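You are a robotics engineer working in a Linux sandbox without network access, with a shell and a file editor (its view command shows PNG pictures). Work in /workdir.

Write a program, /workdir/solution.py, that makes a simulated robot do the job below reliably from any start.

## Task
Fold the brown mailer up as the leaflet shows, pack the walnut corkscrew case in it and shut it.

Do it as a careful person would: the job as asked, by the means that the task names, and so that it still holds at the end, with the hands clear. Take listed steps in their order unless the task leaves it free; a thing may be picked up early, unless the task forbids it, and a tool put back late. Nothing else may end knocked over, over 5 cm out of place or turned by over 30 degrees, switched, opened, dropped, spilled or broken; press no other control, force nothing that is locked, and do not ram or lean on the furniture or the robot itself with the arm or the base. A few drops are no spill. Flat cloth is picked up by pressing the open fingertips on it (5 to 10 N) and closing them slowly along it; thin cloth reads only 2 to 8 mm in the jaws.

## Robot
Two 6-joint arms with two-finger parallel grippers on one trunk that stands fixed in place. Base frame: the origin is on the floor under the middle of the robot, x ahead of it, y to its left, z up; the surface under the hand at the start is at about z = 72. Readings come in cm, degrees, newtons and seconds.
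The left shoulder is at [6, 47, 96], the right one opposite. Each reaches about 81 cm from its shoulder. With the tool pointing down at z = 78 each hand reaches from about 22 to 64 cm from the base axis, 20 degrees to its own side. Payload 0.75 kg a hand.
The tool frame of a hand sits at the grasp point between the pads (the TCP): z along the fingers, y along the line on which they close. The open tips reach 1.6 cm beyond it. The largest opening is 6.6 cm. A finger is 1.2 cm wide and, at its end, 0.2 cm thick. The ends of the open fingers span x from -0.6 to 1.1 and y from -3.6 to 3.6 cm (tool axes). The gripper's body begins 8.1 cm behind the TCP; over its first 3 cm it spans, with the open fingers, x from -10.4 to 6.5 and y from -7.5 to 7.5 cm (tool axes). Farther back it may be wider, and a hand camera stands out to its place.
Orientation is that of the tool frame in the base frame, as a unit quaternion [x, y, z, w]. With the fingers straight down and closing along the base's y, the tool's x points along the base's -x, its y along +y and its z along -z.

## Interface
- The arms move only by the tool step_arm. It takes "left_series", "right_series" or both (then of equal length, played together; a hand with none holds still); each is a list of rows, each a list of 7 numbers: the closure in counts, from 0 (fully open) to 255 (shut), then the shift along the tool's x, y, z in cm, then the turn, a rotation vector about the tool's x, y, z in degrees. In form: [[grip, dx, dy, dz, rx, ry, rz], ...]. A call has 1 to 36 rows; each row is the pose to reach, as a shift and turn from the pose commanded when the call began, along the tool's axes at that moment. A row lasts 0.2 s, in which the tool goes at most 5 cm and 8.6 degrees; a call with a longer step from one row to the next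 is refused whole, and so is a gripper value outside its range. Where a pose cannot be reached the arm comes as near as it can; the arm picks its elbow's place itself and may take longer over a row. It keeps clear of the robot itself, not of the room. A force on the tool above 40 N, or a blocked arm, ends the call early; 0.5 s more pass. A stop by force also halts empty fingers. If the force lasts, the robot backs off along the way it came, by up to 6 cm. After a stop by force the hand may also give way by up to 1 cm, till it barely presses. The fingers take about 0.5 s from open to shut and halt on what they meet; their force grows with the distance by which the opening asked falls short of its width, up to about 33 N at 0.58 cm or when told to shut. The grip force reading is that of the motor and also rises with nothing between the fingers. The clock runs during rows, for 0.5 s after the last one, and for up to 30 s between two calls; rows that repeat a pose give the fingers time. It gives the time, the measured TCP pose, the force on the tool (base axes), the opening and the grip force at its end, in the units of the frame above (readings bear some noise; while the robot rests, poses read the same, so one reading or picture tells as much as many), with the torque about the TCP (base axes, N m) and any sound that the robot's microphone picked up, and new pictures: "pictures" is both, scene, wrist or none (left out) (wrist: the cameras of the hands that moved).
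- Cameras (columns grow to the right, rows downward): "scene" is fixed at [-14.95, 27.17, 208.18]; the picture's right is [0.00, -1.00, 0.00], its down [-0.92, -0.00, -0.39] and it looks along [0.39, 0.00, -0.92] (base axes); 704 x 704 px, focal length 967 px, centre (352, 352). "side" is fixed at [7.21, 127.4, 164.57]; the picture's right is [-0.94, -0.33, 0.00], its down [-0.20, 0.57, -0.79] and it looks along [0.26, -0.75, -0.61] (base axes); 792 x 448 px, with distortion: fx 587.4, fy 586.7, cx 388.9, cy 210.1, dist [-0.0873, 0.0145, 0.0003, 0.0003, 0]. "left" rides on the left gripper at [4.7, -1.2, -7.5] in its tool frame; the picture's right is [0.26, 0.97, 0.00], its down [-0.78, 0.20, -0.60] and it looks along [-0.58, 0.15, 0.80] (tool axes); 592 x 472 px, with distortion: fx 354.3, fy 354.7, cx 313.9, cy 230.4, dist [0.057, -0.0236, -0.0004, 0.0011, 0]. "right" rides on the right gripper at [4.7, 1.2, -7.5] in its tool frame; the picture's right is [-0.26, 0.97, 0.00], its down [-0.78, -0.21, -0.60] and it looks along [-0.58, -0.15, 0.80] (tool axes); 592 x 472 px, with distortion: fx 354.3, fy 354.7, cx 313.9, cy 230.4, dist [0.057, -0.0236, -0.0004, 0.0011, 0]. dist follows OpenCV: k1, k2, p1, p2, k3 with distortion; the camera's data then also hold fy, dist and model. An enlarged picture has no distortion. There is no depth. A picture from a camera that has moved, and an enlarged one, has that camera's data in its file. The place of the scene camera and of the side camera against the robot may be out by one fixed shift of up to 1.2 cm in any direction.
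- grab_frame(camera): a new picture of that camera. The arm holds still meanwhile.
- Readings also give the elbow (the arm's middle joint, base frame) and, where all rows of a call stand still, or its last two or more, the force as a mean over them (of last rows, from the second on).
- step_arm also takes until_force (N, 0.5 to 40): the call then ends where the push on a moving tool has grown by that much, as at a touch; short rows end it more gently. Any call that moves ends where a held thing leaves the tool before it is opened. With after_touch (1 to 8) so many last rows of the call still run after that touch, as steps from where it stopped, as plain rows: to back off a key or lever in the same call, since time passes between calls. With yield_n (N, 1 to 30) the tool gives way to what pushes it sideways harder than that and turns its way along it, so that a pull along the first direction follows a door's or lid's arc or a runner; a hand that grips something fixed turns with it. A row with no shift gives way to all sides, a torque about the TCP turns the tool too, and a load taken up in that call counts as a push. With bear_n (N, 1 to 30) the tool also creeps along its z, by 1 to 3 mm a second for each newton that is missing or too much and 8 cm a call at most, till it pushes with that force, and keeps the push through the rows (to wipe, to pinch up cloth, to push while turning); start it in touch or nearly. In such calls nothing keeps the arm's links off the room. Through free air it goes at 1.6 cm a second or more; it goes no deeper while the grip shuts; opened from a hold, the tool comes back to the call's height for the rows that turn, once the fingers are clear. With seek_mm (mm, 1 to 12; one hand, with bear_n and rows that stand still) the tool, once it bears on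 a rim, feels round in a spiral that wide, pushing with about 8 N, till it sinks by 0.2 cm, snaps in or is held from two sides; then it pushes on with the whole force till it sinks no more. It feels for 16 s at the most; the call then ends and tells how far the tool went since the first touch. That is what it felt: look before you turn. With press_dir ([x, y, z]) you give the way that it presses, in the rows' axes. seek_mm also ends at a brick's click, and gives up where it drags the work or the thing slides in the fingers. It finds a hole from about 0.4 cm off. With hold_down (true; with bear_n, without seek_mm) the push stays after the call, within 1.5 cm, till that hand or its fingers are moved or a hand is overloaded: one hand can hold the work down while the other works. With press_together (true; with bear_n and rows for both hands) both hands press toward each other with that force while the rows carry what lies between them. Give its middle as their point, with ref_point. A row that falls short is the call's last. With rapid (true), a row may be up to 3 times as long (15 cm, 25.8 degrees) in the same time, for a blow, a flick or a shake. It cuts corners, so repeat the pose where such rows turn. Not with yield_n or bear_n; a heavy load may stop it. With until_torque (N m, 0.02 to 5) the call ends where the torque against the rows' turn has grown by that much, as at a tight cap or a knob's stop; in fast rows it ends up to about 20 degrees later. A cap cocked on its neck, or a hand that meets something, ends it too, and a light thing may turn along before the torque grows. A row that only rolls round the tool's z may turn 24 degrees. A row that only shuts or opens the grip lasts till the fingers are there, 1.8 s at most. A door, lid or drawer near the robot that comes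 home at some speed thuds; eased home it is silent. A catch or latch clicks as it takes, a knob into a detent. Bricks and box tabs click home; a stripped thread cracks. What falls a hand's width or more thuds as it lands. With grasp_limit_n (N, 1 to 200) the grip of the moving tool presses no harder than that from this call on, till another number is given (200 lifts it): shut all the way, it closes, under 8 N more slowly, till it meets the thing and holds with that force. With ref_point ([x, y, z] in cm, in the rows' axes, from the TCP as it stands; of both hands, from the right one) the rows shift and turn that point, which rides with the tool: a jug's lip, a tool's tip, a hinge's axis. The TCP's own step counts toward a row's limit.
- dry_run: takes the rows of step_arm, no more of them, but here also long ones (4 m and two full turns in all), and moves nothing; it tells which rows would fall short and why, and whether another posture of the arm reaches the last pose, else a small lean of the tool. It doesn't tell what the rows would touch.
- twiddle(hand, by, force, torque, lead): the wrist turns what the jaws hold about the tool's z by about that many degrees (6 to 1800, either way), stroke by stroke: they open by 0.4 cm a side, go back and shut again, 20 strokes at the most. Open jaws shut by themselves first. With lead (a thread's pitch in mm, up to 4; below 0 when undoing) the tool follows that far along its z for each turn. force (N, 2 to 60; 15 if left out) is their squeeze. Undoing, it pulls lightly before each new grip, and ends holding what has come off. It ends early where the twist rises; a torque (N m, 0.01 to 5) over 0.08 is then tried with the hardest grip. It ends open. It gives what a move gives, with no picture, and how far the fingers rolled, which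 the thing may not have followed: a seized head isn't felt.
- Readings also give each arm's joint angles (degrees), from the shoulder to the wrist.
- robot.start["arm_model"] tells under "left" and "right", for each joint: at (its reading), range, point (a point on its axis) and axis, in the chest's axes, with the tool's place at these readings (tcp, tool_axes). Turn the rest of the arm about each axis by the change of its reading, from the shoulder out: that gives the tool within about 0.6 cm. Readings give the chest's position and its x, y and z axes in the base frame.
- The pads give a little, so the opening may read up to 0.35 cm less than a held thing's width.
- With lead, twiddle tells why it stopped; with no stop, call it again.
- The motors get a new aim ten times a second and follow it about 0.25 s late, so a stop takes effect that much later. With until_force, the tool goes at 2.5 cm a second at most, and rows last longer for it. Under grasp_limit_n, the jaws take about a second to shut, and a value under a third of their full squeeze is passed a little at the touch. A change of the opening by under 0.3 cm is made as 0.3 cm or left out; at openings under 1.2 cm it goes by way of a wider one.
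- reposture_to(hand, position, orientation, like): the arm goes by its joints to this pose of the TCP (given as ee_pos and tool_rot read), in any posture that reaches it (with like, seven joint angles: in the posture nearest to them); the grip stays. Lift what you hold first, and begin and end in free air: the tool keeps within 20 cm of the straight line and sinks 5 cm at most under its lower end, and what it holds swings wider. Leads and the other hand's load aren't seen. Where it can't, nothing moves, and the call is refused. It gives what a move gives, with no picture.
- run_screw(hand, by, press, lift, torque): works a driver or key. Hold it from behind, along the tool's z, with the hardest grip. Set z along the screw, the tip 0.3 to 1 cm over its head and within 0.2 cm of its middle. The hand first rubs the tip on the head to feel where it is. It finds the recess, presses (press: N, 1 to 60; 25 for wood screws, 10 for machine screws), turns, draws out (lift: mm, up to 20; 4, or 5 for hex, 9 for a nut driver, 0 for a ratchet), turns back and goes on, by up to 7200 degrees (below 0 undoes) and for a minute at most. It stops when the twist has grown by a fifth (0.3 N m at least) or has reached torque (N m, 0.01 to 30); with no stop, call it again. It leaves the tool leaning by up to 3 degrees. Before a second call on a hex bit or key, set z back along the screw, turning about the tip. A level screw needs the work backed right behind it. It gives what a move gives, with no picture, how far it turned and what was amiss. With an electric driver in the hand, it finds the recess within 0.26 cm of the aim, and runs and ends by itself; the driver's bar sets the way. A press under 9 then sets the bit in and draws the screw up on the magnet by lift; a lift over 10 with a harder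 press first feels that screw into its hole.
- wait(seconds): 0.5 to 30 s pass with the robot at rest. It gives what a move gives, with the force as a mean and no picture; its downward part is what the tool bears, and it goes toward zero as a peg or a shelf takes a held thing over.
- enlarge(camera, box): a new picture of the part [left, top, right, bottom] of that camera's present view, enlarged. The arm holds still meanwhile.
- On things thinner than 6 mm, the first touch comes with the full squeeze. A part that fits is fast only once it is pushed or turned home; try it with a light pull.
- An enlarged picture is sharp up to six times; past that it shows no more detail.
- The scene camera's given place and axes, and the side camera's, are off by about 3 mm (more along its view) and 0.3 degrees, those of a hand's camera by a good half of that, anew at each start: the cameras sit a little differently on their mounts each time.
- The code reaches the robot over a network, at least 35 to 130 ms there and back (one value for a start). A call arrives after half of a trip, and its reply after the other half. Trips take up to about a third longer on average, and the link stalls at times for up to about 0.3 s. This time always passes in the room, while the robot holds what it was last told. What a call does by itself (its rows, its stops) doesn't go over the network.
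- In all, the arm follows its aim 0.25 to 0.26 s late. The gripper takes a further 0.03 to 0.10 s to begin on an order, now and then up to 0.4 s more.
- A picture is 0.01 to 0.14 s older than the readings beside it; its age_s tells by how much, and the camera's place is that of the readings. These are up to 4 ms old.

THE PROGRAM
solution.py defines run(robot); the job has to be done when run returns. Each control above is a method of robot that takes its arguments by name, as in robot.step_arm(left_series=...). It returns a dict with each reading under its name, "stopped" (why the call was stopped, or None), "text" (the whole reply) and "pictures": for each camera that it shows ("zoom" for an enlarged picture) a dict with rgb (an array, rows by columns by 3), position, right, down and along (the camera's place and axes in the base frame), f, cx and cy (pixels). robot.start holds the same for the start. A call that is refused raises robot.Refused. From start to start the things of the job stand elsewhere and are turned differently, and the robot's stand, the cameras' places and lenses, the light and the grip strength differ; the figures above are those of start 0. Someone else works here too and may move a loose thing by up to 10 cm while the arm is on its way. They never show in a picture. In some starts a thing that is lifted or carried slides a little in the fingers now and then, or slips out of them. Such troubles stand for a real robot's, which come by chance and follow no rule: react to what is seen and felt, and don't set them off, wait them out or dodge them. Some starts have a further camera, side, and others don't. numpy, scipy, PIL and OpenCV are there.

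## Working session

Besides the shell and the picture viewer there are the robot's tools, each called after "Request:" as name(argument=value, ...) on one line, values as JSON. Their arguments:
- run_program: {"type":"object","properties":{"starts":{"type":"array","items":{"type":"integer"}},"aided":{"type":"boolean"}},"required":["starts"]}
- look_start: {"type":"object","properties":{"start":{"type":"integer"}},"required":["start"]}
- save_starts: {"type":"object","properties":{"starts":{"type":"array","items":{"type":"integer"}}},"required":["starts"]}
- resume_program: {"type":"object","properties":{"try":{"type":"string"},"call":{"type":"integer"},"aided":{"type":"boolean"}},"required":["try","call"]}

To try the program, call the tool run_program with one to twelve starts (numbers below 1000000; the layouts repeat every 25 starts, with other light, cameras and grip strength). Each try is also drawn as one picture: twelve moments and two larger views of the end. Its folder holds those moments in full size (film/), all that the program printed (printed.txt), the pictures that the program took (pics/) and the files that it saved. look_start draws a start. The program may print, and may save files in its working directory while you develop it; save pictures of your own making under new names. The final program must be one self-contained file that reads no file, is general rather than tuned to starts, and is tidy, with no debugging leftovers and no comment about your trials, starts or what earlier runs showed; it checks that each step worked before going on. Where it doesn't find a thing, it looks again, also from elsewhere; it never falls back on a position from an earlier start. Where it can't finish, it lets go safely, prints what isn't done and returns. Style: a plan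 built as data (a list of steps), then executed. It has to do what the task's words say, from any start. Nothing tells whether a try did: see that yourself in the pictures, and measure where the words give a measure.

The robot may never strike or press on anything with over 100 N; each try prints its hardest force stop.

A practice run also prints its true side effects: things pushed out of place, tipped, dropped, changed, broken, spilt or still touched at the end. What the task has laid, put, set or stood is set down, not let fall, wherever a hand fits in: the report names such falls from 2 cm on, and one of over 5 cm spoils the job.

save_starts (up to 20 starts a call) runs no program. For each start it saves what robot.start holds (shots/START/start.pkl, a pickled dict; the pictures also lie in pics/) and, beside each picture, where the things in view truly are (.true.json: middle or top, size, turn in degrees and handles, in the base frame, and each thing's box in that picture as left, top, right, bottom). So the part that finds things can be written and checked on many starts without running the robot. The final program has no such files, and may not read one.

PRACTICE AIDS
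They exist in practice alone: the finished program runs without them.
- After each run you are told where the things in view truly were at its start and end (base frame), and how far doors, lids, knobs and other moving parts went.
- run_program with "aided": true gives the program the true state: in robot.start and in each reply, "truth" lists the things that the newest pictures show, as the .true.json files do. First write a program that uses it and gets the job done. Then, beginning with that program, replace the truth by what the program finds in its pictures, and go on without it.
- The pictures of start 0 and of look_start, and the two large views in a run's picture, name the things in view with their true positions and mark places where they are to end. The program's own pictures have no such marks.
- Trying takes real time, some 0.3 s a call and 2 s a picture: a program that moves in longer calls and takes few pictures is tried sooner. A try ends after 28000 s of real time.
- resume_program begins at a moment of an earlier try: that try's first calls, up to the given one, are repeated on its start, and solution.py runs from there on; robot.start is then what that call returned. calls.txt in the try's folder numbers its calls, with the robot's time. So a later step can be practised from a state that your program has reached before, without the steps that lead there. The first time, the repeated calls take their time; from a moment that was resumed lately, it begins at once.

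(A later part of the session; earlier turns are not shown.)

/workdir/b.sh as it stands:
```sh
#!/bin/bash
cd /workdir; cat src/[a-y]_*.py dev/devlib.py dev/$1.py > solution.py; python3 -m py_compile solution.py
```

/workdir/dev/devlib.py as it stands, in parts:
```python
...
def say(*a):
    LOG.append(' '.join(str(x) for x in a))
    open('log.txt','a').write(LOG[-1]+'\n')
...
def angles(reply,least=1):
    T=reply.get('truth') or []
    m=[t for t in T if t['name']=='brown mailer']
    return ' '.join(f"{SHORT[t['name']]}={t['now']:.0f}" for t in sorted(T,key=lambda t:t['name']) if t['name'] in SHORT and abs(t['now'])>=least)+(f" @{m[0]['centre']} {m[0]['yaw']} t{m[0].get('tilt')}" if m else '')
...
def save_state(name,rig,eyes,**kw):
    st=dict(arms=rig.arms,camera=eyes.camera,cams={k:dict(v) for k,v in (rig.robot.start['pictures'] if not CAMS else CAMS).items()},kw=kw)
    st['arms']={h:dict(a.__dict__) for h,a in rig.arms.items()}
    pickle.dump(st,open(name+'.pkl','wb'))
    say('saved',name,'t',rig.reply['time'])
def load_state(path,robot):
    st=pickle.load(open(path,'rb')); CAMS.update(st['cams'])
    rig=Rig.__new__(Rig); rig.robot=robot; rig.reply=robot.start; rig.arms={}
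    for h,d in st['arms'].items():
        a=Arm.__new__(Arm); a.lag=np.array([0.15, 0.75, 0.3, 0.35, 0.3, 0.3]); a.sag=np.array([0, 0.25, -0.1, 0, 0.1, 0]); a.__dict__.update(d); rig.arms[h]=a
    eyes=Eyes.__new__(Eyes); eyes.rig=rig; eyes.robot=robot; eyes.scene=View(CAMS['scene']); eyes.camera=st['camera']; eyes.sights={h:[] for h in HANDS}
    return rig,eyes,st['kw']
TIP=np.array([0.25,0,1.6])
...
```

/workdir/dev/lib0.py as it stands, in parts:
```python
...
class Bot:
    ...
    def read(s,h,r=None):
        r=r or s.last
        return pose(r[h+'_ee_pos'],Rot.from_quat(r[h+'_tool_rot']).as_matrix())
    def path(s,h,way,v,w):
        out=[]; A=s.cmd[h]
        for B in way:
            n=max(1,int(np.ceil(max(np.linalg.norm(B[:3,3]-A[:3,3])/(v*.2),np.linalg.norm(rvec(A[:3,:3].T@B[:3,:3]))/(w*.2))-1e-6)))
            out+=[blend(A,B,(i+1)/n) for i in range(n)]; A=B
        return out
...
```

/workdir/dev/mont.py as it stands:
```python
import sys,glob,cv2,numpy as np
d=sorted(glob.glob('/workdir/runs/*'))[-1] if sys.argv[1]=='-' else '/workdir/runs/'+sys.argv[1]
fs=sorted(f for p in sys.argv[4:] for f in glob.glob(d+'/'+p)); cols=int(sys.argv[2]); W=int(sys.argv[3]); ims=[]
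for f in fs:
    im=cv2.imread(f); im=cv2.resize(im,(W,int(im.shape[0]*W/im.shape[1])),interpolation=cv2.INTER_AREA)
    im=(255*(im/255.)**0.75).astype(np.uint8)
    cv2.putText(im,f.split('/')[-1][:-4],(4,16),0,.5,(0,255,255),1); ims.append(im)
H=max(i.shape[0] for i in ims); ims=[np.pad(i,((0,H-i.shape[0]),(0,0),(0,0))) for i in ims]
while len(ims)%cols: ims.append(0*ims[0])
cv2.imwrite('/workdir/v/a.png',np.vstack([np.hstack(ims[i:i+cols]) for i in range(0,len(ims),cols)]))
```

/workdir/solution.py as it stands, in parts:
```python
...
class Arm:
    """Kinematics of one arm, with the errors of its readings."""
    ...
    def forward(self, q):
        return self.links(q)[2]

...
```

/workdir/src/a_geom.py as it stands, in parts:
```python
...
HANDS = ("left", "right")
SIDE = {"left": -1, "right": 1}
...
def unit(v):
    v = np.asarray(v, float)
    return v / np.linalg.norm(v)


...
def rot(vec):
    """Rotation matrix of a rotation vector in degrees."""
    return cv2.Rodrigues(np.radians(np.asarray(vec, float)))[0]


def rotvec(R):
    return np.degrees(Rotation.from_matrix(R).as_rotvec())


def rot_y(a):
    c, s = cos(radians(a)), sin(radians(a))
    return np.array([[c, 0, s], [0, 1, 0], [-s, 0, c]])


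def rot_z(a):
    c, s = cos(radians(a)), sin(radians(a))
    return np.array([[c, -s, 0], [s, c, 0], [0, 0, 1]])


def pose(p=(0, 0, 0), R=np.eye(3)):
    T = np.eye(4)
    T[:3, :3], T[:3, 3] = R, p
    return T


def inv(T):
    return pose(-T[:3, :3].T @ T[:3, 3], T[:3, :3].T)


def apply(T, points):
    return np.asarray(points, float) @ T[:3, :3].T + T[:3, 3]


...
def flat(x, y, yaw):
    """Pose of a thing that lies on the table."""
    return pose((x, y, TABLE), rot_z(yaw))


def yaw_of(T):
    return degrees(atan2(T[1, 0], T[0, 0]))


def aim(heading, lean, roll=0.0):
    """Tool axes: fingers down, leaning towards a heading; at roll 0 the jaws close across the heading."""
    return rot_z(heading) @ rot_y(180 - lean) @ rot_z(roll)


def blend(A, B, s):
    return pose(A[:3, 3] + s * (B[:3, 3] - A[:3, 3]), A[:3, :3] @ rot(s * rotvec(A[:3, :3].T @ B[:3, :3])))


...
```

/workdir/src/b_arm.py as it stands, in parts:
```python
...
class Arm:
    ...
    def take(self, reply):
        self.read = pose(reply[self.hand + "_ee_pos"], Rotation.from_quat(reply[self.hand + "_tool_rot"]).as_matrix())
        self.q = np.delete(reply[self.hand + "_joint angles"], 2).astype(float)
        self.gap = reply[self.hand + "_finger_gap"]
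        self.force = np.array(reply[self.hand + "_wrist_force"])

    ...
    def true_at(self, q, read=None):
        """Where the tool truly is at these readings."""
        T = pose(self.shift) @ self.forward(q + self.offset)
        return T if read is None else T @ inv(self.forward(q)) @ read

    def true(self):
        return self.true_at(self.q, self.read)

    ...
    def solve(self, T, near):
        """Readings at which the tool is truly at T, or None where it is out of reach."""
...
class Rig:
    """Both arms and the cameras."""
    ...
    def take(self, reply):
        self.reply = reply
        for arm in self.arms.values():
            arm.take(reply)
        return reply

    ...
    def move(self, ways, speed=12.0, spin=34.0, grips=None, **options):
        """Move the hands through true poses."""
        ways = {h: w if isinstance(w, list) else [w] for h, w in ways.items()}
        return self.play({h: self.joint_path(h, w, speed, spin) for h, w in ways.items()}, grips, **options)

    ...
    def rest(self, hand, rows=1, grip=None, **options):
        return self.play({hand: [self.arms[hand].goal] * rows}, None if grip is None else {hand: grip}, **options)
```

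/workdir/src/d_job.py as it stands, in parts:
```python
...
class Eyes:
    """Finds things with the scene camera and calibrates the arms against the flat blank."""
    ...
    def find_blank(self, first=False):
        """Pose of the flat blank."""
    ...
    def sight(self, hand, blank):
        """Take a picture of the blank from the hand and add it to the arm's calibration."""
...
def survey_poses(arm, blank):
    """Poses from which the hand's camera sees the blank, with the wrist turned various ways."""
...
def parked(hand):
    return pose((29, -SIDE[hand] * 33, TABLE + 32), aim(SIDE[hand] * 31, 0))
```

```bash
cd /workdir; git init -q 2>/dev/null; mv src/c_see.py src/d_see.py; mv src/d_job.py src/e_eyes.py
cat > src/c_model.py <<'E'
# ---------------------------------------------------------------- the mailer
# Its frame: X to the right, Y towards the lid, z up from the table, the origin under the middle of the base.

CARD = 0.3      # thickness of the board
WALL = 4.8      # height of the walls over their creases
MIRROR_X, MIRROR_Y = np.diag([-1.0, 1, 1, 1]), np.diag([1.0, -1, 1, 1])


def both_halves(half):
    return half + [(-x, y) for x, y in half[::-1]]


def list_panels():
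    """Each panel: its parent, a point and the direction of its crease, and its outline when flat."""
    ear = [(8.48, 5.48), (12.9, 5.48), (13.28, 5.87), (13.28, 8.2), (10.75, 9.65), (8.48, 9.78)]
    panels = {
        "base": (None, (0, 0), (1, 0), both_halves([(8.84, -5.15), (8.84, 5.15)])),
        "front": ("base", (0, -5.15), (-1, 0),
                  both_halves([(0.3, -8.9), (0.9, -9.35), (1.07, -9.95), (8.6, -9.95), (8.6, -5.15)])),
        "back": ("base", (0, 5.15), (1, 0), both_halves([(8.6, 5.15), (8.6, 9.95)])),
        "lid": ("back", (0, 9.95), (1, 0), both_halves([(7.8, 9.95), (7.8, 19.9)])),
        "tuck": ("lid", (0, 19.9), (1, 0),
                 both_halves([(7.27, 19.9), (7.27, 22.1), (7.1, 22.95), (6.68, 23.56), (6.05, 24), (5.2, 24.15)]))}
    for hand, s in SIDE.items():
        for name, parent, x, outline in (
                ("front ear", "front", 8.48, [(x, -y) for x, y in ear[::-1]]),
                ("back ear", "back", 8.48, ear),
                ("outer", "base", 8.84, [(8.84, -5.33), (13.64, -5.33), (13.64, 5.33), (8.84, 5.33)]),
                ("top", hand + " outer", 13.64, [(13.64, -4.92), (14.31, -4.9), (14.31, 4.9), (13.64, 4.92)]),
                ("inner", hand + " top", 14.31, [(14.31, -4.9), (18.97, -4.62), (18.97, 4.62), (14.31, 4.9)]),
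                ("wing", "lid", 7.7, [(7.7, 10.2), (8.4, 10.35), (9.2, 10.8), (10, 11.7), (10.8, 13), (11.63, 14.45),
                                      (11.63, 17.9), (7.7, 19.33)])):
            panels[f"{hand} {name}"] = (parent, (s * x, 0), (0, -s), [(s * x, y) for x, y in outline[::s]])
    return panels


PANELS = list_panels()


def panel_poses(angles):
    """For each panel, the motion that takes it from the flat blank to its place at these fold angles."""
    poses = {None: np.eye(4)}
    for name, (parent, point, axis, _) in PANELS.items():
        R, p = rot(np.r_[axis, 0] * angles.get(name, 0.0)), np.r_[point, CARD / 2]
        poses[name] = poses[parent] @ pose(p - R @ p, R)
    return poses


def on_panel(name, angles, x, y, z=0.0):
    """Where a point of the flat blank lies at these fold angles."""
    return apply(panel_poses(angles)[name], (x, y, z))


E
sed -i '/^CARD = 0.3/d' src/d_see.py
cat > src/f_job.py <<'E'
# ---------------------------------------------------------------- folding
# Poses are written for the right hand in the mailer's frame; the left hand takes their mirror images.

OPEN = 6.6      # largest opening of the jaws


def counts(gap):
    return 255 * (1 - np.asarray(gap) / OPEN)


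def tips(point, R, y=0.0, x=0.25):
    """Tool pose that puts a spot of the fingers' ends at a point."""
    return pose(np.asarray(point, float) - R @ [x, y, 1.6], R)


def back_off(T, by):
    return T @ pose((0, 0, -by))


def raised(T, by):
    return pose((0, 0, by)) @ T


def turn_about(T, point, vec):
    R = rot(vec)
    return pose(np.asarray(point) - R @ point, R) @ T


def other(hand):
    return HANDS[hand == "left"]


class Job:
    def __init__(self, rig, eyes):
        self.rig, self.eyes = rig, eyes
        self.box = None
        self.angles = {name: 0.0 for name in PANELS}

    def world(self, hand, T):
        return self.box @ (T if hand == "right" else MIRROR_X @ T @ MIRROR_Y)

    def here(self, hand):
        T = inv(self.box) @ self.rig.arms[hand].true()
        return T if hand == "right" else MIRROR_X @ T @ MIRROR_Y

    def go(self, hand, way, speed=12.0, gap=None, **options):
        way = way if isinstance(way, list) else [way]
        grips = None if gap is None else {hand: counts(gap)}
        return self.rig.move({hand: [self.world(hand, T) for T in way]}, speed, grips=grips, **options)

    def swing(self, hand, T, gap=None):
        return self.rig.swing({hand: self.world(hand, T)}, None if gap is None else {hand: counts(gap)})

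    def jaws(self, hand, gap, rows=2, **options):
        return self.rig.rest(hand, rows, counts(gap), **options)

    def press(self, hand, x, y=0.0, lean=12):
        """Hold the mailer down with the open fingertips."""
        T = tips((x, y, CARD), aim(180, lean, 180), x=-0.3)
        self.swing(hand, back_off(T, 6), OPEN)
        self.go(hand, raised(T, 0.6), 8, free=True)
        self.go(hand, raised(T, -0.8), 3)

    def lift_off(self, hand):
        T = self.here(hand)
        self.go(hand, [raised(T, 0.8), back_off(raised(T, 0.8), 6)], 8)

    def lift(self, hand, edge, heading, hinge, axis, to, lean=0.0, roll=-90, follow=0.0, bite=0.4):
        """Catch a flap's edge with one fingertip, and carry it up round a crease."""
        side = -np.sign(roll)
        R = aim(heading, 10, roll) @ rot_y(lean)
        x = 0.25 + 0.55 * np.sign(R[2, 0]) * -(lean != 0)
        inward = rot_z(heading)[:, 0]
        edge, hinge, axis = np.r_[edge, 0.0], np.r_[hinge, CARD / 2], np.r_[axis, 0.0]
        T = tips(edge - 0.5 * inward, R, side * OPEN / 2, x)
        self.swing(hand, raised(T, 7), OPEN)
        self.go(hand, raised(T, 0.6), 8, free=True)
        self.go(hand, raised(T, -0.3), 3)
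        self.note("down", hand)
        gap = OPEN - 2 * (0.5 + bite)
        self.jaws(hand, [OPEN, gap], 4)
        self.note("closed", hand)
        radial = unit(np.cross(axis, np.cross(edge - hinge, axis)))
        way = []
        for a in np.linspace(0, to, int(to / 8) + 1)[1:]:
            p = hinge + rot(a * axis) @ (edge - bite * radial - hinge)
            way.append(tips(p, rot(follow * a * a / to * axis) @ R, side * gap / 2, x))
        self.go(hand, way, 6)
        self.note("lifted", hand)
        self.go(hand, pose(3 * rot(to * axis) @ radial) @ way[-1], 8)

    def note(self, tag, hand):
        pass


E
cat >> dev/devlib.py <<'E'
NAMES={'front wall':'front','back wall':'back','lid':'lid','tuck flap':'tuck'}
for h in HANDS:
    for a,b in (('front ear','front ear'),('back ear','back ear'),('outer wall','outer'),('wall top','top'),('inner wall','inner'),('lid wing','wing')): NAMES[f'{h} {a}']=f'{h} {b}'
def truth_box(reply):
    T={t['name']:t for t in reply.get('truth') or []}
    P=[];Q=[]
    ang={NAMES[k[13:]]:t['now'] for k,t in T.items() if k[13:] in NAMES}
    if 'brown mailer' not in T: return None,ang
    m=T['brown mailer']; return flat(*m['centre'][:2],m['yaw']),ang
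class DevJob(Job):
    D=np.eye(4); n=0
    def note(self,tag,hand='right',y=0):
        a=self.rig.arms[hand]; T=inv(self.box)@a.true(); G=inv(self.box)@a.true_at(a.goal)
        txt=self.rig.reply['text']; i=txt.find('time:')
        say(f"{self.rig.reply['time']:.0f}s",tag,hand[0],'tip',apply(T,[.25,y,1.6]),'miss',apply(T,TIP)-apply(G,TIP),'gap',a.gap,'F',np.round(self.box[:3,:3].T@a.force),angles(self.rig.reply),self.rig.reply['stopped'] or '',self.rig.reply.get('sound') or '')
    def truth(self,pic=True):
        if pic: r=self.rig.robot.grab_frame(camera='scene')
        else: r=self.rig.reply
        B,ang=truth_box(r); self.angles.update(ang)
        if B is not None: self.box=pose(self.D[:3,3])@B
    def snap(self,name,c=(0,0,5),half=16,cams=('side',)):
        self.n+=1; snap(self.rig,self.eyes,f'{self.n:02d}{name}',apply(self.box,c),half,cams)
    def save(self,name):
        self.rig.take(self.rig.robot.wait(seconds=0.5))
        save_state(name,self.rig,self.eyes,**{k:v for k,v in self.__dict__.items() if k not in('rig','eyes')}); say('calls so far',self.rig.robot.ncalls if hasattr(self.rig.robot,'ncalls') else '')
def load_job(path,robot):
    rig,eyes,kw=load_state('/workdir/runs/'+path+'.pkl',robot); j=DevJob(rig,eyes); j.__dict__.update(kw); j.n=0; return j
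E
cat > dev/e7.py <<'E'
def run(robot):
    rig=Rig(robot); eyes=Eyes(rig); j=DevJob(rig,eyes)
    rig.swing({h:parked(h) for h in HANDS})
    B=eyes.find_blank(first=True); say(B[:3,3],yaw_of(B))
    for h in HANDS:
        arm=rig.arms[h]
        for T in survey_poses(arm,B):
            rig.swing({h:T}); ok=eyes.sight(h,B)
        say(h,arm.offset,arm.shift)
        rig.swing({h:parked(h)})
    j.box=B; Bt,_=truth_box(robot.grab_frame(camera='scene')); j.D=pose(B[:3,3]-Bt[:3,3]); say('D',j.D[:3,3],yaw_of(Bt))
    for h in ('right','left'):
        j.press(h,2,0); j.note('press',h); say(rig.reply['text'])
        low=apply(j.here(h),[-.3,0,1.6])[2]; say('low',low); rig.arms[h].shift[2]-=low-CARD+0.05
        if h=='left':
            G=flat(33,7,-90); T=rig.arms[h].true_at(rig.arms[h].goal)
            rig.move({h:G@inv(B)@T},speed=6); j.box=G; j.note('slid',h)
        j.lift_off(h); rig.swing({h:parked(h)})
    j.box=eyes.find_blank(); say(j.box[:3,3],yaw_of(j.box))
    j.save('s1')
E
./b.sh e7
```

```text
(no output)
```

Request:
run_program(starts=[2], aided=true)

```text
start 2: the program ran to its end; ended at 63 s after 40 calls; force stops 0; side effects: none; picture: runs/014_start2/film.png
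truly, at the start (base frame, cm): brown mailer middle [29.2, 1.5, 72.1], turned -78.0 degrees; walnut corkscrew case middle [58.2, -10.7, 73.4], turned 57.0 degrees; brown mailer inside top [29.6, 1.6, 72.3], turned -78.0 degrees; brown mailer right inner wall middle [32.7, -14.8, 72.1], turned to 0.0 degrees (shut 90.0, open 0.0); brown mailer right wall top middle [32.1, -12.2, 72.1], turned to 0.0 degrees (shut 90.0, open 0.0); brown mailer left lid wing middle [42.0, 13.9, 72.1], turned to 0.0 degrees (shut 90.0, open 0.0); brown mailer left back ear middle [34.2, 13.5, 72.1], turned to 0.0 degrees (shut 90.0, open 0.0); brown mailer right outer wall middle [31.6, -9.5, 72.1], turned to -0.0 degrees (shut 90.0, open 0.0); brown mailer right back ear middle [38.7, -7.4, 72.1], turned to 0.0 degrees (shut 90.0, open 0.0); brown mailer lid middle [43.8, 4.6, 72.1], turned to -0.0 degrees (shut 90.0, open 0.0); brown mailer back wall middle [36.6, 3.1, 72.1], turned to -0.0 degrees (shut 90.0, open 0.0); brown mailer tuck flap middle [50.7, 6.1, 72.1], turned to 0.0 degrees (shut 90.0, open 0.0); brown mailer left outer wall middle [26.9, 12.5, 72.1], turned to -0.0 degrees (shut 90.0, open 0.0); brown mailer right front ear middle [24.2, -10.5, 72.1], turned to -0.0 degrees (shut 90.0, open 0.0); brown mailer right lid wing middle [45.9, -4.5, 72.1], turned to 0.0 degrees (shut 90.0, open 0.0); brown mailer left wall top middle [26.3, 15.2, 72.1], turned to -0.0 degrees (shut 90.0, open 0.0)
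truly, at the end (base frame, cm): brown mailer middle [31.9, 5.6, 72.1], turned -82.0 degrees; walnut corkscrew case middle [58.2, -10.7, 73.4], turned 57.0 degrees; brown mailer inside top [32.3, 5.7, 72.3], turned -82.0 degrees; brown mailer left inner wall middle [29.7, 22.1, 72.2], turned to -0.0 degrees (shut 90.0, open 0.0); brown mailer left wall top middle [30.0, 19.5, 72.2], turned to -0.0 degrees (shut 90.0, open 0.0); brown mailer left outer wall middle [30.4, 16.8, 72.2], turned to 0.1 degrees (shut 90.0, open 0.0); brown mailer left back ear middle [37.8, 17.2, 72.2], turned to 0.0 degrees (shut 90.0, open 0.0); brown mailer left front ear middle [23.1, 15.2, 72.2], turned to 0.0 degrees (shut 90.0, open 0.0); grooved oak batten middle [43.0, 59.0, 81.1], turned -90.0 degrees; brown mailer right inner wall middle [34.1, -10.9, 72.2], turned to 0.0 degrees (shut 90.0, open 0.0); brown mailer left lid wing middle [45.6, 17.0, 72.2], turned to 0.1 degrees (shut 90.0, open 0.0); grooved oak batten middle [50.0, 59.0, 81.1], turned -90.0 degrees; brown mailer right wall top middle [33.8, -8.2, 72.2], turned to 0.0 degrees (shut 90.0, open 0.0); oval beech biscuit middle [24.9, 61.6, 73.7], turned -90.0 degrees; brown mailer right front ear middle [26.0, -6.0, 72.2], turned to 0.0 degrees (shut 90.0, open 0.0); brown mailer right outer wall middle [33.4, -5.5, 72.2], turned to 0.2 degrees (shut 90.0, open 0.0)
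truly, parts that move: brown mailer right inner wall turns from 90 (shut) to 0 (open) degrees: 0 at the start, 0 to 0 on the way, 0 at the end; brown mailer right wall top turns from 90 (shut) to 0 (open) degrees: 0 at the start, 0 to 0 on the way, 0 at the end; brown mailer left lid wing turns from 90 (shut) to 0 (open) degrees: 0 at the start, 0 to 0.1 on the way, 0.1 at the end; brown mailer left back ear turns from 90 (shut) to 0 (open) degrees: 0 at the start, 0 to 0 on the way, 0 at the end; brown mailer right outer wall turns from 90 (shut) to 0 (open) degrees: -0 at the start, -0 to 0.2 on the way, 0.2 at the end; brown mailer right back ear turns from 90 (shut) to 0 (open) degrees: 0 at the start, 0 to 0.3 on the way, 0.3 at the end; brown mailer lid turns from 90 (shut) to 0 (open) degrees: -0 at the start, -0 to -0 on the way, -0 at the end; brown mailer back wall turns from 90 (shut) to 0 (open) degrees: -0 at the start, -0 to -0 on the way, 0 at the end
```

```bash
cd /workdir; d=$(ls -d runs/* | tail -1); cut -c1-260 $d/log.txt | head -30; tail -3 $d/calls.txt | cut -c1-100; grep -E 'slid|low|^\[' $d/log.txt | tail -4 | cut -c1-200
```

```text
[29.52  1.07 72.  ] -77.80534736812453
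left [-0.55  0.04 -0.29  1.93 -1.9   6.84] [-0.33 -0.28  0.09]
right [ 0.35  0.15  0.19 -2.2   0.7   0.31] [ 0.5  -0.07  0.11]
D [ 0.32 -0.43  0.  ] -78.0
41s press r tip [1.23 0.32 0.51] miss [-0.23  0.32  0.89] gap 6.6 F [12. -9. 16.]  @[29.3, 1.7, 72.1] -78.0 t0  
time: 40.6
left_ee_pos: [28.68, 34.0, 103.83]
left_tool_rot: [0.334, 0.943, 0.013, -0.007]
left_wrist_force: [3.3, -2.5, 0.2]
left_torque: [0.06, 0.04, 0.0]
left_finger_gap: 6.6
left_gripper_force: 0.0
left_joint angles: [30.8, -17.5, 0.0, 112.5, -1.3, 86.2, -8.1]
left_elbow: [3.1, 48.69, 126.4]
right_ee_pos: [29.86, -0.08, 74.26]
right_tool_rot: [0.631, 0.765, 0.082, -0.096]
right_wrist_force: [-6.6, -13.5, 15.5]
right_torque: [-0.46, 0.56, 0.31]
right_finger_gap: 6.6
right_gripper_force: 0.0
right_joint angles: [59.5, 45.7, 0.0, 83.8, 14.7, 40.3, 128.1]
right_elbow: [19.0, -24.91, 112.69]
right joints allow a turn about the tool's z of: [40.0, -300.0]
chest position: [-0.03, -0.02, 96.01]
chest axes: [[1.0, 0.0, 0.0002], [0.0, 1.0, 0.0001], [-0.0002, -0.0001, 1.0]]
low 0.38660853614849433
54s press l tip [-1.05  0.12  0.48] miss [0.41 0.12 0.87] gap 6.6 F [-11.  -2.  16.]  @[29.4, 1.3, 72.1] -78.0 t0  
time: 53.5
left_ee_pos: [29.05, 3.67, 73.65]
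left_tool_rot: [0.725, -0.683, 0.077, 0.051]
38 61.7 s grab_frame
39 61.9 s enlarge
40 63.1 s wait
left joints allow a turn about the tool's z of: [250.0, -20.0]
low 0.3599997647661801
55s slid l tip [ 0.02 -0.61  0.36] miss [ 1.48 -0.61  0.86] gap 6.6 F [10.  3.  3.]  @[31.9, 5.4, 72.1] -82.0 t0  
[32.21  5.21 72.  ] -82.14409780014633
```

```bash
cd /workdir; cat >> dev/devlib.py <<'E'
def spy(rig):
    play=rig.play; data=[]
    def f(paths,*a,**k):
        ok=play(paths,*a,**k)
        for h in paths:
            arm=rig.arms[h]; data.append((h,arm.q.copy(),arm.goal+arm.lag*arm.drag-arm.sag,arm.force.copy(),np.array(rig.reply[h+'_torque']),arm.shoulder,ok))
        pickle.dump(data,open('spy.pkl','wb')); return ok
    rig.play=f
E
cat > dev/e8.py <<'E'
def run(robot):
    j=load_job('014_start2/s1',robot); rig=j.rig; spy(rig); j.truth()
    j.press('left',7,0); j.note('press','left'); j.truth()
    j.lift('right',(4.5,-9.95),90,(0,-5.15),(-1,0),108,roll=-90,bite=.8); j.note('off'); j.snap('front')
    j.truth(); say(j.angles['front'])
    j.swing('right',pose((14,5,18),aim(150,10)))
    j.lift('right',(9.2,18.78),-110,(0,5.15),(1,0),90,lean=25,roll=90,follow=.45,bite=.6); j.note('off'); j.snap('lid')
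    j.truth(); j.note('end')
    j.save('s2')
E
cat > dev/fake.py <<'E'
"""offline kinematic run of solution.py from a saved state"""
import sys,pickle,numpy as np,os
sys.path.insert(0,'/workdir'); os.chdir('/tmp')
import solution as S
from solution import *
def cloud():
    P=[]
    def box(x0,x1,y0,y1,z0,z1,d=1.0):
        g=np.stack(np.meshgrid(*[np.linspace(a,b,max(2,int((b-a)/d)+1)) for a,b in((x0,x1),(y0,y1),(z0,z1))]),-1).reshape(-1,3); P.append(g)
    box(-3,3.5,-7.5,7.5,-11,-8.1); box(-4,4,-4,4,-20,-11,2); box(-11.5,-3,-2.8,2.8,-14,-8.5,1.4); box(3,6.5,-3,3,-10,-6.5)
    return np.vstack(P)
BODY=cloud()
def fingers(gap):
    P=[]
    for d in np.arange(0,9.7,.8):
        for sx in(-1,1):
            for sy in(-1,1):
                for t in(0,1): P.append((.25+sx*min(.55+.26*d,2.5),sy*(gap/2+t*min(.2+.36*d,2.8)),1.6-d))
    return np.array(P)
class Fake:
    start={}; Refused=Exception
    def __getattr__(s,n): return lambda **k: dict(time=0,text='',stopped=None,pictures={},truth=[])
from scipy.spatial import cKDTree
W=dict(hh=99,low=99,plat=99,q5=99,dq=0)
def play(rig,paths,grips=None,free=False,**o):
    n=max(len(p) for p in paths.values())
    for i in range(n):
        for h,p in paths.items():
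            a=rig.arms[h]; q=p[min(i,len(p)-1)]; W['dq']=max(W['dq'],np.abs(q-a.goal).max()); a.goal=a.q=q; a.read=a.forward(q)
            if grips and h in grips: r=np.atleast_1d(grips[h]); a.grip=np.interp((i+1)/n,np.linspace(0,1,len(r)),r); a.gap=6.6*(1-a.grip/255)
            b=apply(a.true(),BODY); W['low']=min(W['low'],b[:,2].min()-72); W['q5']=min(W['q5'],abs(q[4]))
            W['plat']=min(W['plat'],np.hypot(np.maximum(b[:,0]-15,0),np.maximum(b[:,2]-88,0)).min())
        C=[apply(a.true(),np.vstack([BODY,fingers(a.gap)])) for a in rig.arms.values()]
        W['hh']=min(W['hh'],cKDTree(C[0]).query(C[1])[0].min())
    rig.reply=dict(time=0,text='',stopped=None); return True
S.Rig.play=play; S.Rig.take=lambda s,r:r
def note(self,tag,hand='right',*a,**k):
    print(tag,hand[0],'q',np.round(self.rig.arms[hand].goal),{k:round(float(v),1) for k,v in W.items()}); W.update(hh=99,low=99,plat=99,q5=99,dq=0)
S.DevJob.note=note; S.DevJob.snap=S.DevJob.save=S.DevJob.truth=lambda *a,**k:None; S.spy=lambda r:None; S.say=lambda *a:None; S.wsnap=lambda *a,**k:None
try: S.run(Fake())
except Failed as e: print('FAILED',e); import traceback; traceback.print_exc(limit=-4)
E
./b.sh e8; python3 dev/fake.py
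```

```text
press l q [ 51.  35. 110.  13.  28. 129.] {'hh': 39.6, 'low': 7.1, 'plat': 8.0, 'q5': 27.6, 'dq': 7.3}
down r q [ 71.  46.  83. -10.  46. -18.] {'hh': 0.1, 'low': 7.7, 'plat': 0.8, 'q5': 46.4, 'dq': 4.6}
closed r q [ 71.  46.  83. -10.  46. -18.] {'hh': 0.1, 'low': 7.7, 'plat': 0.8, 'q5': 46.4, 'dq': 0.0}
lifted r q [ 66.  46.  74.  -8.  54. -26.] {'hh': 0.2, 'low': 8.4, 'plat': 0.8, 'q5': 47.2, 'dq': 1.0}
off r q [ 65.  44.  72.  -8.  58. -28.] {'hh': 0.4, 'low': 13.2, 'plat': 6.3, 'q5': 56.3, 'dq': 2.1}
FAILED the right hand cannot reach [49.7 -0.4 81.1]Traceback (most recent call last):
  File "/workdir/solution.py", line 742, in run
    j.lift('right',(9.2,18.78),-110,(0,5.15),(1,0),90,lean=25,roll=90,follow=.45,bite=.6); j.note('off'); j.snap('lid')
    ~~~~~~^^^^^^^^^^^^^^^^^^^^^^^^^^^^^^^^^^^^^^^^^^^^^^^^^^^^^^^^^^^^^^^^^^^^^^^^^^^^^^^
  File "/workdir/solution.py", line 639, in lift
    self.swing(hand, raised(T, 7), OPEN)
    ~~~~~~~~~~^^^^^^^^^^^^^^^^^^^^^^^^^^
  File "/workdir/solution.py", line 615, in swing
    return self.rig.swing({hand: self.world(hand, T)}, None if gap is None else {hand: counts(gap)})
           ~~~~~~~~~~~~~~^^^^^^^^^^^^^^^^^^^^^^^^^^^^^^^^^^^^^^^^^^^^^^^^^^^^^^^^^^^^^^^^^^^^^^^^^^^
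  File "/workdir/solution.py", line 248, in swing
    raise Failed(f"the {hand} hand cannot reach {np.round(T[:3, 3], 1)}")
solution.Failed: the right hand cannot reach [49.7 -0.4 81.1]
```

```bash
cd /workdir; python3 - <<'E'
s=open('src/f_job.py').read()
s=s.replace("""        R = aim(heading, 10, roll) @ rot_y(lean)
        x = 0.25 + 0.55 * np.sign(R[2, 0]) * -(lean != 0)
""","""        R = aim(heading, 10, roll)
        outward = np.sign(R[0, 0]) * (lean != 0)
        R, x = R @ rot_y(-outward * lean), 0.25 + 0.55 * outward
""")
open('src/f_job.py','w').write(s)
s=open('dev/e8.py').read()
s=s.replace("roll=-90,bite=.8","roll=90,lean=8,bite=.8")
open('dev/e8.py','w').write(s)
E
./b.sh e8; python3 dev/fake.py
```

```text
press l q [ 51.  35. 110.  13.  28. 129.] {'hh': 39.6, 'low': 7.1, 'plat': 8.0, 'q5': 27.6, 'dq': 7.3}
down r q [ 70.  43.  91.  -7.  34. 158.] {'hh': 3.0, 'low': 8.1, 'plat': 0.9, 'q5': 34.3, 'dq': 9.1}
closed r q [ 70.  43.  91.  -7.  34. 158.] {'hh': 3.1, 'low': 8.1, 'plat': 0.9, 'q5': 34.3, 'dq': 0.0}
lifted r q [ 64.  41.  83.  -3.  43. 150.] {'hh': 2.0, 'low': 8.7, 'plat': 0.9, 'q5': 35.1, 'dq': 1.0}
off r q [ 64.  39.  81.  -3.  47. 148.] {'hh': 2.9, 'low': 13.6, 'plat': 6.5, 'q5': 44.8, 'dq': 2.2}
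down r q [ 40.  67.  43.  29.  57. -48.] {'hh': 4.6, 'low': 4.6, 'plat': 7.4, 'q5': 47.6, 'dq': 8.0}
closed r q [ 40.  67.  43.  29.  57. -48.] {'hh': 12.2, 'low': 4.6, 'plat': 27.1, 'q5': 57.3, 'dq': 0.0}
lifted r q [ 60.  24. 111. -98.  10.  70.] {'hh': 9.2, 'low': 5.6, 'plat': 9.1, 'q5': 6.9, 'dq': 42.0}
off r q [ 60.  21. 110. -72.  10.  44.] {'hh': 9.5, 'low': 14.5, 'plat': 9.3, 'q5': 9.8, 'dq': 13.1}
end r q [ 60.  21. 110. -72.  10.  44.] {'hh': 99.0, 'low': 99.0, 'plat': 99.0, 'q5': 99.0, 'dq': 0.0}
```

```bash
cd /workdir; python3 - <<'E'
s=open('src/f_job.py').read()
s=s.replace("follow=0.0, bite","tilt=None, bite")
s=s.replace("""        way = []
        for a in np.linspace(0, to""","""        last = R if tilt is None else aim(heading, tilt, roll)
        way = []
        for a in np.linspace(0, to""")
s=s.replace("rot(follow * a * a / to * axis) @ R","blend(pose(R=R), pose(R=last), (a / to) ** 2)[:3, :3]")
open('src/f_job.py','w').write(s)
s=open('dev/e8.py').read()
s=s.replace("follow=.45","tilt=-20")
open('dev/e8.py','w').write(s)
E
./b.sh e8; python3 dev/fake.py | tail -3
cat > l.sh <<'E'
#!/bin/bash
cd /workdir; d=$(ls -d runs/* | tail -1); cut -c1-${W:-230} $d/log.txt; tail -1 $d/calls.txt | cut -c1-60; [ -n "$1" ] && python3 dev/mont.py - "$@"; true
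E
chmod +x l.sh
```

```text
lifted r q [ 63.  40.  70. -19.  66.  -7.] {'hh': 2.2, 'low': 5.6, 'plat': 11.4, 'q5': 57.3, 'dq': 3.6}
off r q [ 63.  38.  67. -18.  70.  -8.] {'hh': 2.3, 'low': 20.5, 'plat': 11.9, 'q5': 67.6, 'dq': 2.1}
end r q [ 63.  38.  67. -18.  70.  -8.] {'hh': 99.0, 'low': 99.0, 'plat': 99.0, 'q5': 99.0, 'dq': 0.0}
```

Request:
resume_program(try="014_start2", call=40, aided=true)

```text
start 2: the program ran to its end; ended at 102 s after 23 calls; force stops 0; side effects: mailer is still touched; picture: runs/015_start2/film.png
truly, at the start (base frame, cm): brown mailer middle [29.2, 1.5, 72.1], turned -78.0 degrees; walnut corkscrew case middle [58.2, -10.7, 73.4], turned 57.0 degrees; brown mailer inside top [29.6, 1.6, 72.3], turned -78.0 degrees; brown mailer right inner wall middle [32.7, -14.8, 72.1], turned to 0.0 degrees (shut 90.0, open 0.0); brown mailer right wall top middle [32.1, -12.2, 72.1], turned to 0.0 degrees (shut 90.0, open 0.0); brown mailer left lid wing middle [42.0, 13.9, 72.1], turned to 0.0 degrees (shut 90.0, open 0.0); brown mailer left back ear middle [34.2, 13.5, 72.1], turned to 0.0 degrees (shut 90.0, open 0.0); brown mailer right outer wall middle [31.6, -9.5, 72.1], turned to -0.0 degrees (shut 90.0, open 0.0); brown mailer right back ear middle [38.7, -7.4, 72.1], turned to 0.0 degrees (shut 90.0, open 0.0); brown mailer lid middle [43.8, 4.6, 72.1], turned to -0.0 degrees (shut 90.0, open 0.0); brown mailer back wall middle [36.6, 3.1, 72.1], turned to -0.0 degrees (shut 90.0, open 0.0); brown mailer tuck flap middle [50.7, 6.1, 72.1], turned to 0.0 degrees (shut 90.0, open 0.0); brown mailer left outer wall middle [26.9, 12.5, 72.1], turned to -0.0 degrees (shut 90.0, open 0.0); brown mailer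 right front ear middle [24.2, -10.5, 72.1], turned to -0.0 degrees (shut 90.0, open 0.0); brown mailer right lid wing middle [45.9, -4.5, 72.1], turned to 0.0 degrees (shut 90.0, open 0.0); brown mailer left wall top middle [26.3, 15.2, 72.1], turned to -0.0 degrees (shut 90.0, open 0.0)
truly, at the end (base frame, cm): brown mailer middle [32.1, 5.3, 72.1], turned -82.0 degrees; walnut corkscrew case middle [58.2, -10.7, 73.4], turned 57.0 degrees; brown mailer inside top [32.5, 5.3, 72.3], turned -82.0 degrees; brown mailer left outer wall middle [30.6, 16.4, 72.2], turned to 0.1 degrees (shut 90.0, open 0.0); brown mailer left wall top middle [30.2, 19.1, 72.2], turned to -0.0 degrees (shut 90.0, open 0.0); brown mailer left front ear middle [23.3, 14.9, 72.2], turned to 0.0 degrees (shut 90.0, open 0.0); brown mailer left back ear middle [38.0, 16.9, 72.2], turned to 0.0 degrees (shut 90.0, open 0.0); brown mailer left inner wall middle [29.9, 21.8, 72.2], turned to -0.0 degrees (shut 90.0, open 0.0); brown mailer front wall middle [24.7, 4.3, 72.2], turned to 0.2 degrees (shut 90.0, open 0.0); brown mailer back wall middle [39.6, 6.3, 72.2], turned to -0.0 degrees (shut 90.0, open 0.0); brown mailer left lid wing middle [45.8, 16.7, 72.2], turned to 0.1 degrees (shut 90.0, open 0.0); brown mailer lid middle [46.9, 7.3, 72.2], turned to -0.0 degrees (shut 90.0, open 0.0); brown mailer right outer wall middle [33.7, -5.9, 72.2], turned to 0.2 degrees (shut 90.0, open 0.0); brown mailer right front ear middle [26.3, -6.3, 72.2], turned to 0.0 degrees (shut 90.0, open 0.0); brown mailer right back ear middle [40.9, -4.3, 72.2], turned to 0.3 degrees (shut 90.0, open 0.0); brown mailer right wall top middle [34.0, -8.6, 72.2], turned to 0.0 degrees (shut 90.0, open 0.0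)
truly, parts that move: brown mailer right inner wall turns from 90 (shut) to 0 (open) degrees: 0 at the start, 0 to 0 on the way, 0 at the end; brown mailer right wall top turns from 90 (shut) to 0 (open) degrees: 0 at the start, 0 to 0 on the way, 0 at the end; brown mailer left lid wing turns from 90 (shut) to 0 (open) degrees: 0 at the start, 0 to 0.1 on the way, 0.1 at the end; brown mailer left back ear turns from 90 (shut) to 0 (open) degrees: 0 at the start, 0 to 0 on the way, 0 at the end; brown mailer right outer wall turns from 90 (shut) to 0 (open) degrees: -0 at the start, -0 to 0.2 on the way, 0.2 at the end; brown mailer right back ear turns from 90 (shut) to 0 (open) degrees: 0 at the start, 0 to 0.3 on the way, 0.3 at the end; brown mailer lid turns from 90 (shut) to 0 (open) degrees: -0 at the start, -0 to -0 on the way, -0 at the end; brown mailer back wall turns from 90 (shut) to 0 (open) degrees: -0 at the start, -0 to -0 on the way, -0 at the end
```

```bash
cd /workdir; ./l.sh 2 600 '*_side.png'
```

```text
71s press l tip [-6.08  0.07  0.34] miss [0.38 0.07 0.73] gap 6.6 F [-11.  -4.  20.]  @[32.0, 5.5, 72.1] -82.0 t0  
77s down r tip [ 3.83 -7.15  4.09] miss [-0.12  0.07  3.75] gap 6.6 F [-1.  1.  6.]  @[32.0, 5.4, 72.1] -82.0 t0  
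79s closed r tip [ 3.79 -7.14  4.05] miss [-0.16  0.08  3.71] gap 4.0 F [-4.  2.  9.]  @[32.0, 5.4, 72.1] -82.0 t0  
82s lifted r tip [ 4.44 -2.22  7.65] miss [ 0.49 -0.15  3.23] gap 4.0 F [12. -9.  0.]  @[32.1, 5.4, 72.1] -82.0 t0  
83s off r tip [ 4.43 -1.44  9.92] miss [ 0.47 -0.2   2.62] gap 4.0 F [ 0.  0. -8.]  @[32.1, 5.4, 72.1] -82.0 t0  
0.2
92s down r tip [ 7.96 16.08  2.4 ] miss [ 0.16 -0.33  1.9 ] gap 6.6 F [ 10. -16.   5.]  @[32.1, 5.3, 72.1] -82.0 t0  
94s closed r tip [ 7.95 16.1   2.4 ] miss [ 0.15 -0.31  1.9 ] gap 4.4 F [ 11. -19.   5.]  @[32.1, 5.3, 72.1] -82.0 t0  
99s lifted r tip [ 8.24  2.98 13.78] miss [ 0.27 -0.56  1.35] gap 4.4 F [-9.  7. -0.]  @[32.1, 5.3, 72.1] -82.0 t0  
100s off r tip [ 7.59  3.16 17.26] miss [-0.39 -0.41  1.83] gap 4.4 F [-0.  2. -7.]  @[32.1, 5.3, 72.1] -82.0 t0  
100s end r tip [ 7.49  3.17 17.26] miss [-0.39 -0.41  1.83] gap 4.4 F [-0.  2. -7.]  @[32.1, 5.3, 72.1] -82.0 t0  
saved s2 t 101.6
calls so far <function Robot.__getattr__.<locals>.call at 0x7fce7070bc40>
63 101.6 s wait
```

View /workdir/v/a.png

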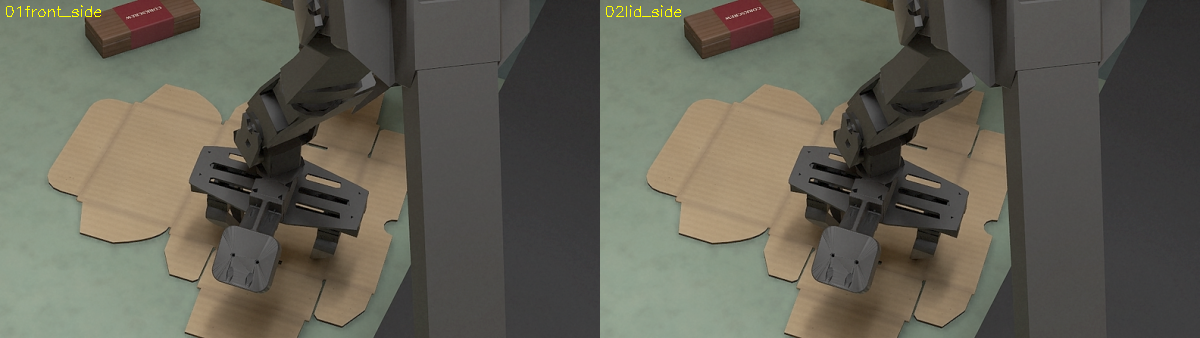

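```bash
cd /workdir; python3 - <<'E'
s=open('dev/devlib.py').read()
s=s.replace("""        ok=play(paths,*a,**k)
""","""        ok=play(paths,*a,**k)
        odd=[l for l in rig.reply['text'].split('\\n') if l.strip() and not l.startswith(('time:','left_','right_','chest ','left joints','right joints','truth'))]
        if odd: say('   TXT',' | '.join(odd)[:400])
""").replace("; say('calls so far',self.rig.robot.ncalls if hasattr(self.rig.robot,'ncalls') else '')","")
open('dev/devlib.py','w').write(s)
E
cat > dev/e9.py <<'E'
def run(robot):
    j=load_job('014_start2/s1',robot); rig=j.rig; spy(rig); j.truth()
    def dry(tag,h,T):
        a=rig.arms[h]; q=a.solve(T,np.array([0,0,0,0,45,0]))
        if q is None: say(tag,'noik'); return
        st=inv(a.commanded)@a.forward(q)
        r=robot.dry_run(**{h+'_series':[[0,*map(float,st[:3,3]),*map(float,rotvec(st[:3,:3]))]]}); say(tag,r['text'][:330].replace('\n',' | '))
    j.swing('right',raised(tips((4.5,-6.5,0),aim(90,10,90)),10)); j.note('r')
    for y in(-10.5,-9,-7.5): dry(f'alone y{y}','right',j.world('right',tips((4.5,y,0),aim(90,10,90)@rot_y(8),-3.3)))
    j.swing('right',raised(tips((16,-6.5,0),aim(90,10,90)),10))
    j.press('left',7,0); j.note('press','left')
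    for x in(4.5,6,7.5,9,10.5): dry(f'x{x}','right',j.world('right',tips((x,-4,5),aim(90,10,90)@rot_y(8),-3.3)))
    for d in ((.7,0,0),(0,0,0),(-.7,0,0),(0,0,0),(0,.7,0),(0,0,0),(0,-.7,0),(0,0,0),(0,0,-.5),(0,0,.3)):
        j.go('left',pose(d)@tips((7,0,CARD-.8),aim(180,12,180),x=-.3),3)
    j.lift_off('left')
E
./b.sh e9
```

```text
(no output)
```

Request:
resume_program(try="014_start2", call=40, aided=true)

```text
start 2: the program ran to its end; ended at 89 s after 25 calls; force stops 0; side effects: none; picture: runs/016_start2/film.png
truly, at the start (base frame, cm): brown mailer middle [29.2, 1.5, 72.1], turned -78.0 degrees; walnut corkscrew case middle [58.2, -10.7, 73.4], turned 57.0 degrees; brown mailer inside top [29.6, 1.6, 72.3], turned -78.0 degrees; brown mailer right inner wall middle [32.7, -14.8, 72.1], turned to 0.0 degrees (shut 90.0, open 0.0); brown mailer right wall top middle [32.1, -12.2, 72.1], turned to 0.0 degrees (shut 90.0, open 0.0); brown mailer left lid wing middle [42.0, 13.9, 72.1], turned to 0.0 degrees (shut 90.0, open 0.0); brown mailer left back ear middle [34.2, 13.5, 72.1], turned to 0.0 degrees (shut 90.0, open 0.0); brown mailer right outer wall middle [31.6, -9.5, 72.1], turned to -0.0 degrees (shut 90.0, open 0.0); brown mailer right back ear middle [38.7, -7.4, 72.1], turned to 0.0 degrees (shut 90.0, open 0.0); brown mailer lid middle [43.8, 4.6, 72.1], turned to -0.0 degrees (shut 90.0, open 0.0); brown mailer back wall middle [36.6, 3.1, 72.1], turned to -0.0 degrees (shut 90.0, open 0.0); brown mailer tuck flap middle [50.7, 6.1, 72.1], turned to 0.0 degrees (shut 90.0, open 0.0); brown mailer left outer wall middle [26.9, 12.5, 72.1], turned to -0.0 degrees (shut 90.0, open 0.0); brown mailer right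 front ear middle [24.2, -10.5, 72.1], turned to -0.0 degrees (shut 90.0, open 0.0); brown mailer right lid wing middle [45.9, -4.5, 72.1], turned to 0.0 degrees (shut 90.0, open 0.0); brown mailer left wall top middle [26.3, 15.2, 72.1], turned to -0.0 degrees (shut 90.0, open 0.0)
truly, at the end (base frame, cm): brown mailer middle [32.0, 5.3, 72.2], turned -83.0 degrees; walnut corkscrew case middle [58.2, -10.7, 73.4], turned 57.0 degrees; brown mailer inside top [32.4, 5.3, 72.3], turned -83.0 degrees; brown mailer left outer wall middle [30.6, 16.4, 72.2], turned to 0.1 degrees (shut 90.0, open 0.0); brown mailer left wall top middle [30.3, 19.2, 72.2], turned to -0.0 degrees (shut 90.0, open 0.0); brown mailer left front ear middle [23.3, 15.0, 72.2], turned to 0.1 degrees (shut 90.0, open 0.0); brown mailer left back ear middle [38.0, 16.8, 72.2], turned to 0.0 degrees (shut 90.0, open 0.0); brown mailer left inner wall middle [29.9, 21.8, 72.2], turned to -0.0 degrees (shut 90.0, open 0.0); brown mailer right front ear middle [25.9, -6.3, 72.2], turned to 0.0 degrees (shut 90.0, open 0.0); brown mailer right inner wall middle [34.0, -11.2, 72.2], turned to 0.0 degrees (shut 90.0, open 0.0); brown mailer right wall top middle [33.7, -8.6, 72.2], turned to 0.0 degrees (shut 90.0, open 0.0); brown mailer front wall middle [24.5, 4.3, 72.2], turned to 0.2 degrees (shut 90.0, open 0.0); brown mailer right outer wall middle [33.4, -5.9, 72.2], turned to 0.3 degrees (shut 90.0, open 0.0); brown mailer back wall middle [39.5, 6.2, 72.2], turned to -0.0 degrees (shut 90.0, open 0.0); brown mailer left lid wing middle [45.8, 16.5, 72.2], turned to 0.1 degrees (shut 90.0, open 0.0); brown mailer right back ear middle [40.7, -4.4, 72.2], turned to 0.4 degrees (shut 90.0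, open 0.0)
truly, parts that move: brown mailer right inner wall turns from 90 (shut) to 0 (open) degrees: 0 at the start, 0 to 0 on the way, 0 at the end; brown mailer right wall top turns from 90 (shut) to 0 (open) degrees: 0 at the start, 0 to 0 on the way, 0 at the end; brown mailer left lid wing turns from 90 (shut) to 0 (open) degrees: 0 at the start, 0 to 0.1 on the way, 0.1 at the end; brown mailer left back ear turns from 90 (shut) to 0 (open) degrees: 0 at the start, 0 to 0 on the way, 0 at the end; brown mailer right outer wall turns from 90 (shut) to 0 (open) degrees: -0 at the start, -0 to 0.4 on the way, 0.3 at the end; brown mailer right back ear turns from 90 (shut) to 0 (open) degrees: 0 at the start, 0 to 0.4 on the way, 0.4 at the end; brown mailer lid turns from 90 (shut) to 0 (open) degrees: -0 at the start, -0 to -0 on the way, 0 at the end; brown mailer back wall turns from 90 (shut) to 0 (open) degrees: -0 at the start, -0 to 0.1 on the way, -0 at the end
```

```bash
cd /workdir; W=360 ./l.sh; cat > dev/stiff.py <<'E'
import sys,pickle,glob,numpy as np
sys.path.insert(0,'/workdir')
from solution import *
st=pickle.load(open('/workdir/shots/2/start.pkl','rb')); arms={h:Arm(h,st) for h in HANDS}
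E=[];Tq=[]
for f in glob.glob('/workdir/runs/*/spy.pkl'):
  if f<'/workdir/runs/'+sys.argv[1]: continue
  for h,q,qc,F,M,sh,ok in pickle.load(open(f,'rb')):
    a=arms[h]; T=a.forward(q); J=np.zeros((6,6))
    for i in range(6):
        U=a.forward(q+np.eye(6)[i]*.01); J[:3,i]=(U[:3,3]-T[:3,3])/100/radians(.01); J[3:,i]=rotvec(U[:3,:3]@T[:3,:3].T)/.01
    if ok and np.abs(q-qc).max()<4: E.append(q-qc); Tq.append(J.T@np.r_[F,M])
E=np.array(E);Tq=np.array(Tq)
for i in range(6):
    c=np.polyfit(np.radians(E[:,i]),Tq[:,i],1); print(i,'kp',c[0].round(1),'off',c[1].round(2),'res',(Tq[:,i]-np.polyval(c,np.radians(E[:,i]))).std().round(3),'range',E[:,i].min().round(2),E[:,i].max().round(2))
E
python3 dev/stiff.py 016
```

```text
67s r r tip [ 4.5  -6.42  9.87] miss [-0.    0.08 -0.13] gap 6.6 F [11. -6.  2.]  @[31.9, 5.6, 72.1] -82.0 t0  
alone y-10.5 right hand would fall short: row 1 (row 1: the arm would meet the robot's body; short by 2.9 cm and 2.0 degrees; no clear posture reaches the last pose from here; it does with the tool turned by [-2.0, 15.0, 3.0] degrees about the base axes)
alone y-9 every row is in reach
alone y-7.5 every row is in reach
76s press l tip [-6.17  0.08  0.35] miss [0.29 0.08 0.73] gap 6.6 F [-13.  -7.  22.]  @[32.0, 5.4, 72.1] -82.0 t0  
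x4.5 every row is in reach
x6 every row is in reach
x7.5 every row is in reach
x9 every row is in reach
x10.5 every row is in reach
65 88.6 s step_arm
0 kp 54.8 off -0.02 res 0.331 range -0.96 0.83
1 kp 126.9 off -1.6 res 1.558 range -2.26 1.8
2 kp 257.4 off 0.89 res 1.292 range -1.56 0.59
3 kp 0.2 off 0.18 res 0.175 range -0.7 0.37
4 kp 34.8 off 0.18 res 1.904 range -0.18 1.21
5 kp 2.8 off 0.0 res 0.098 range -0.75 1.16
```

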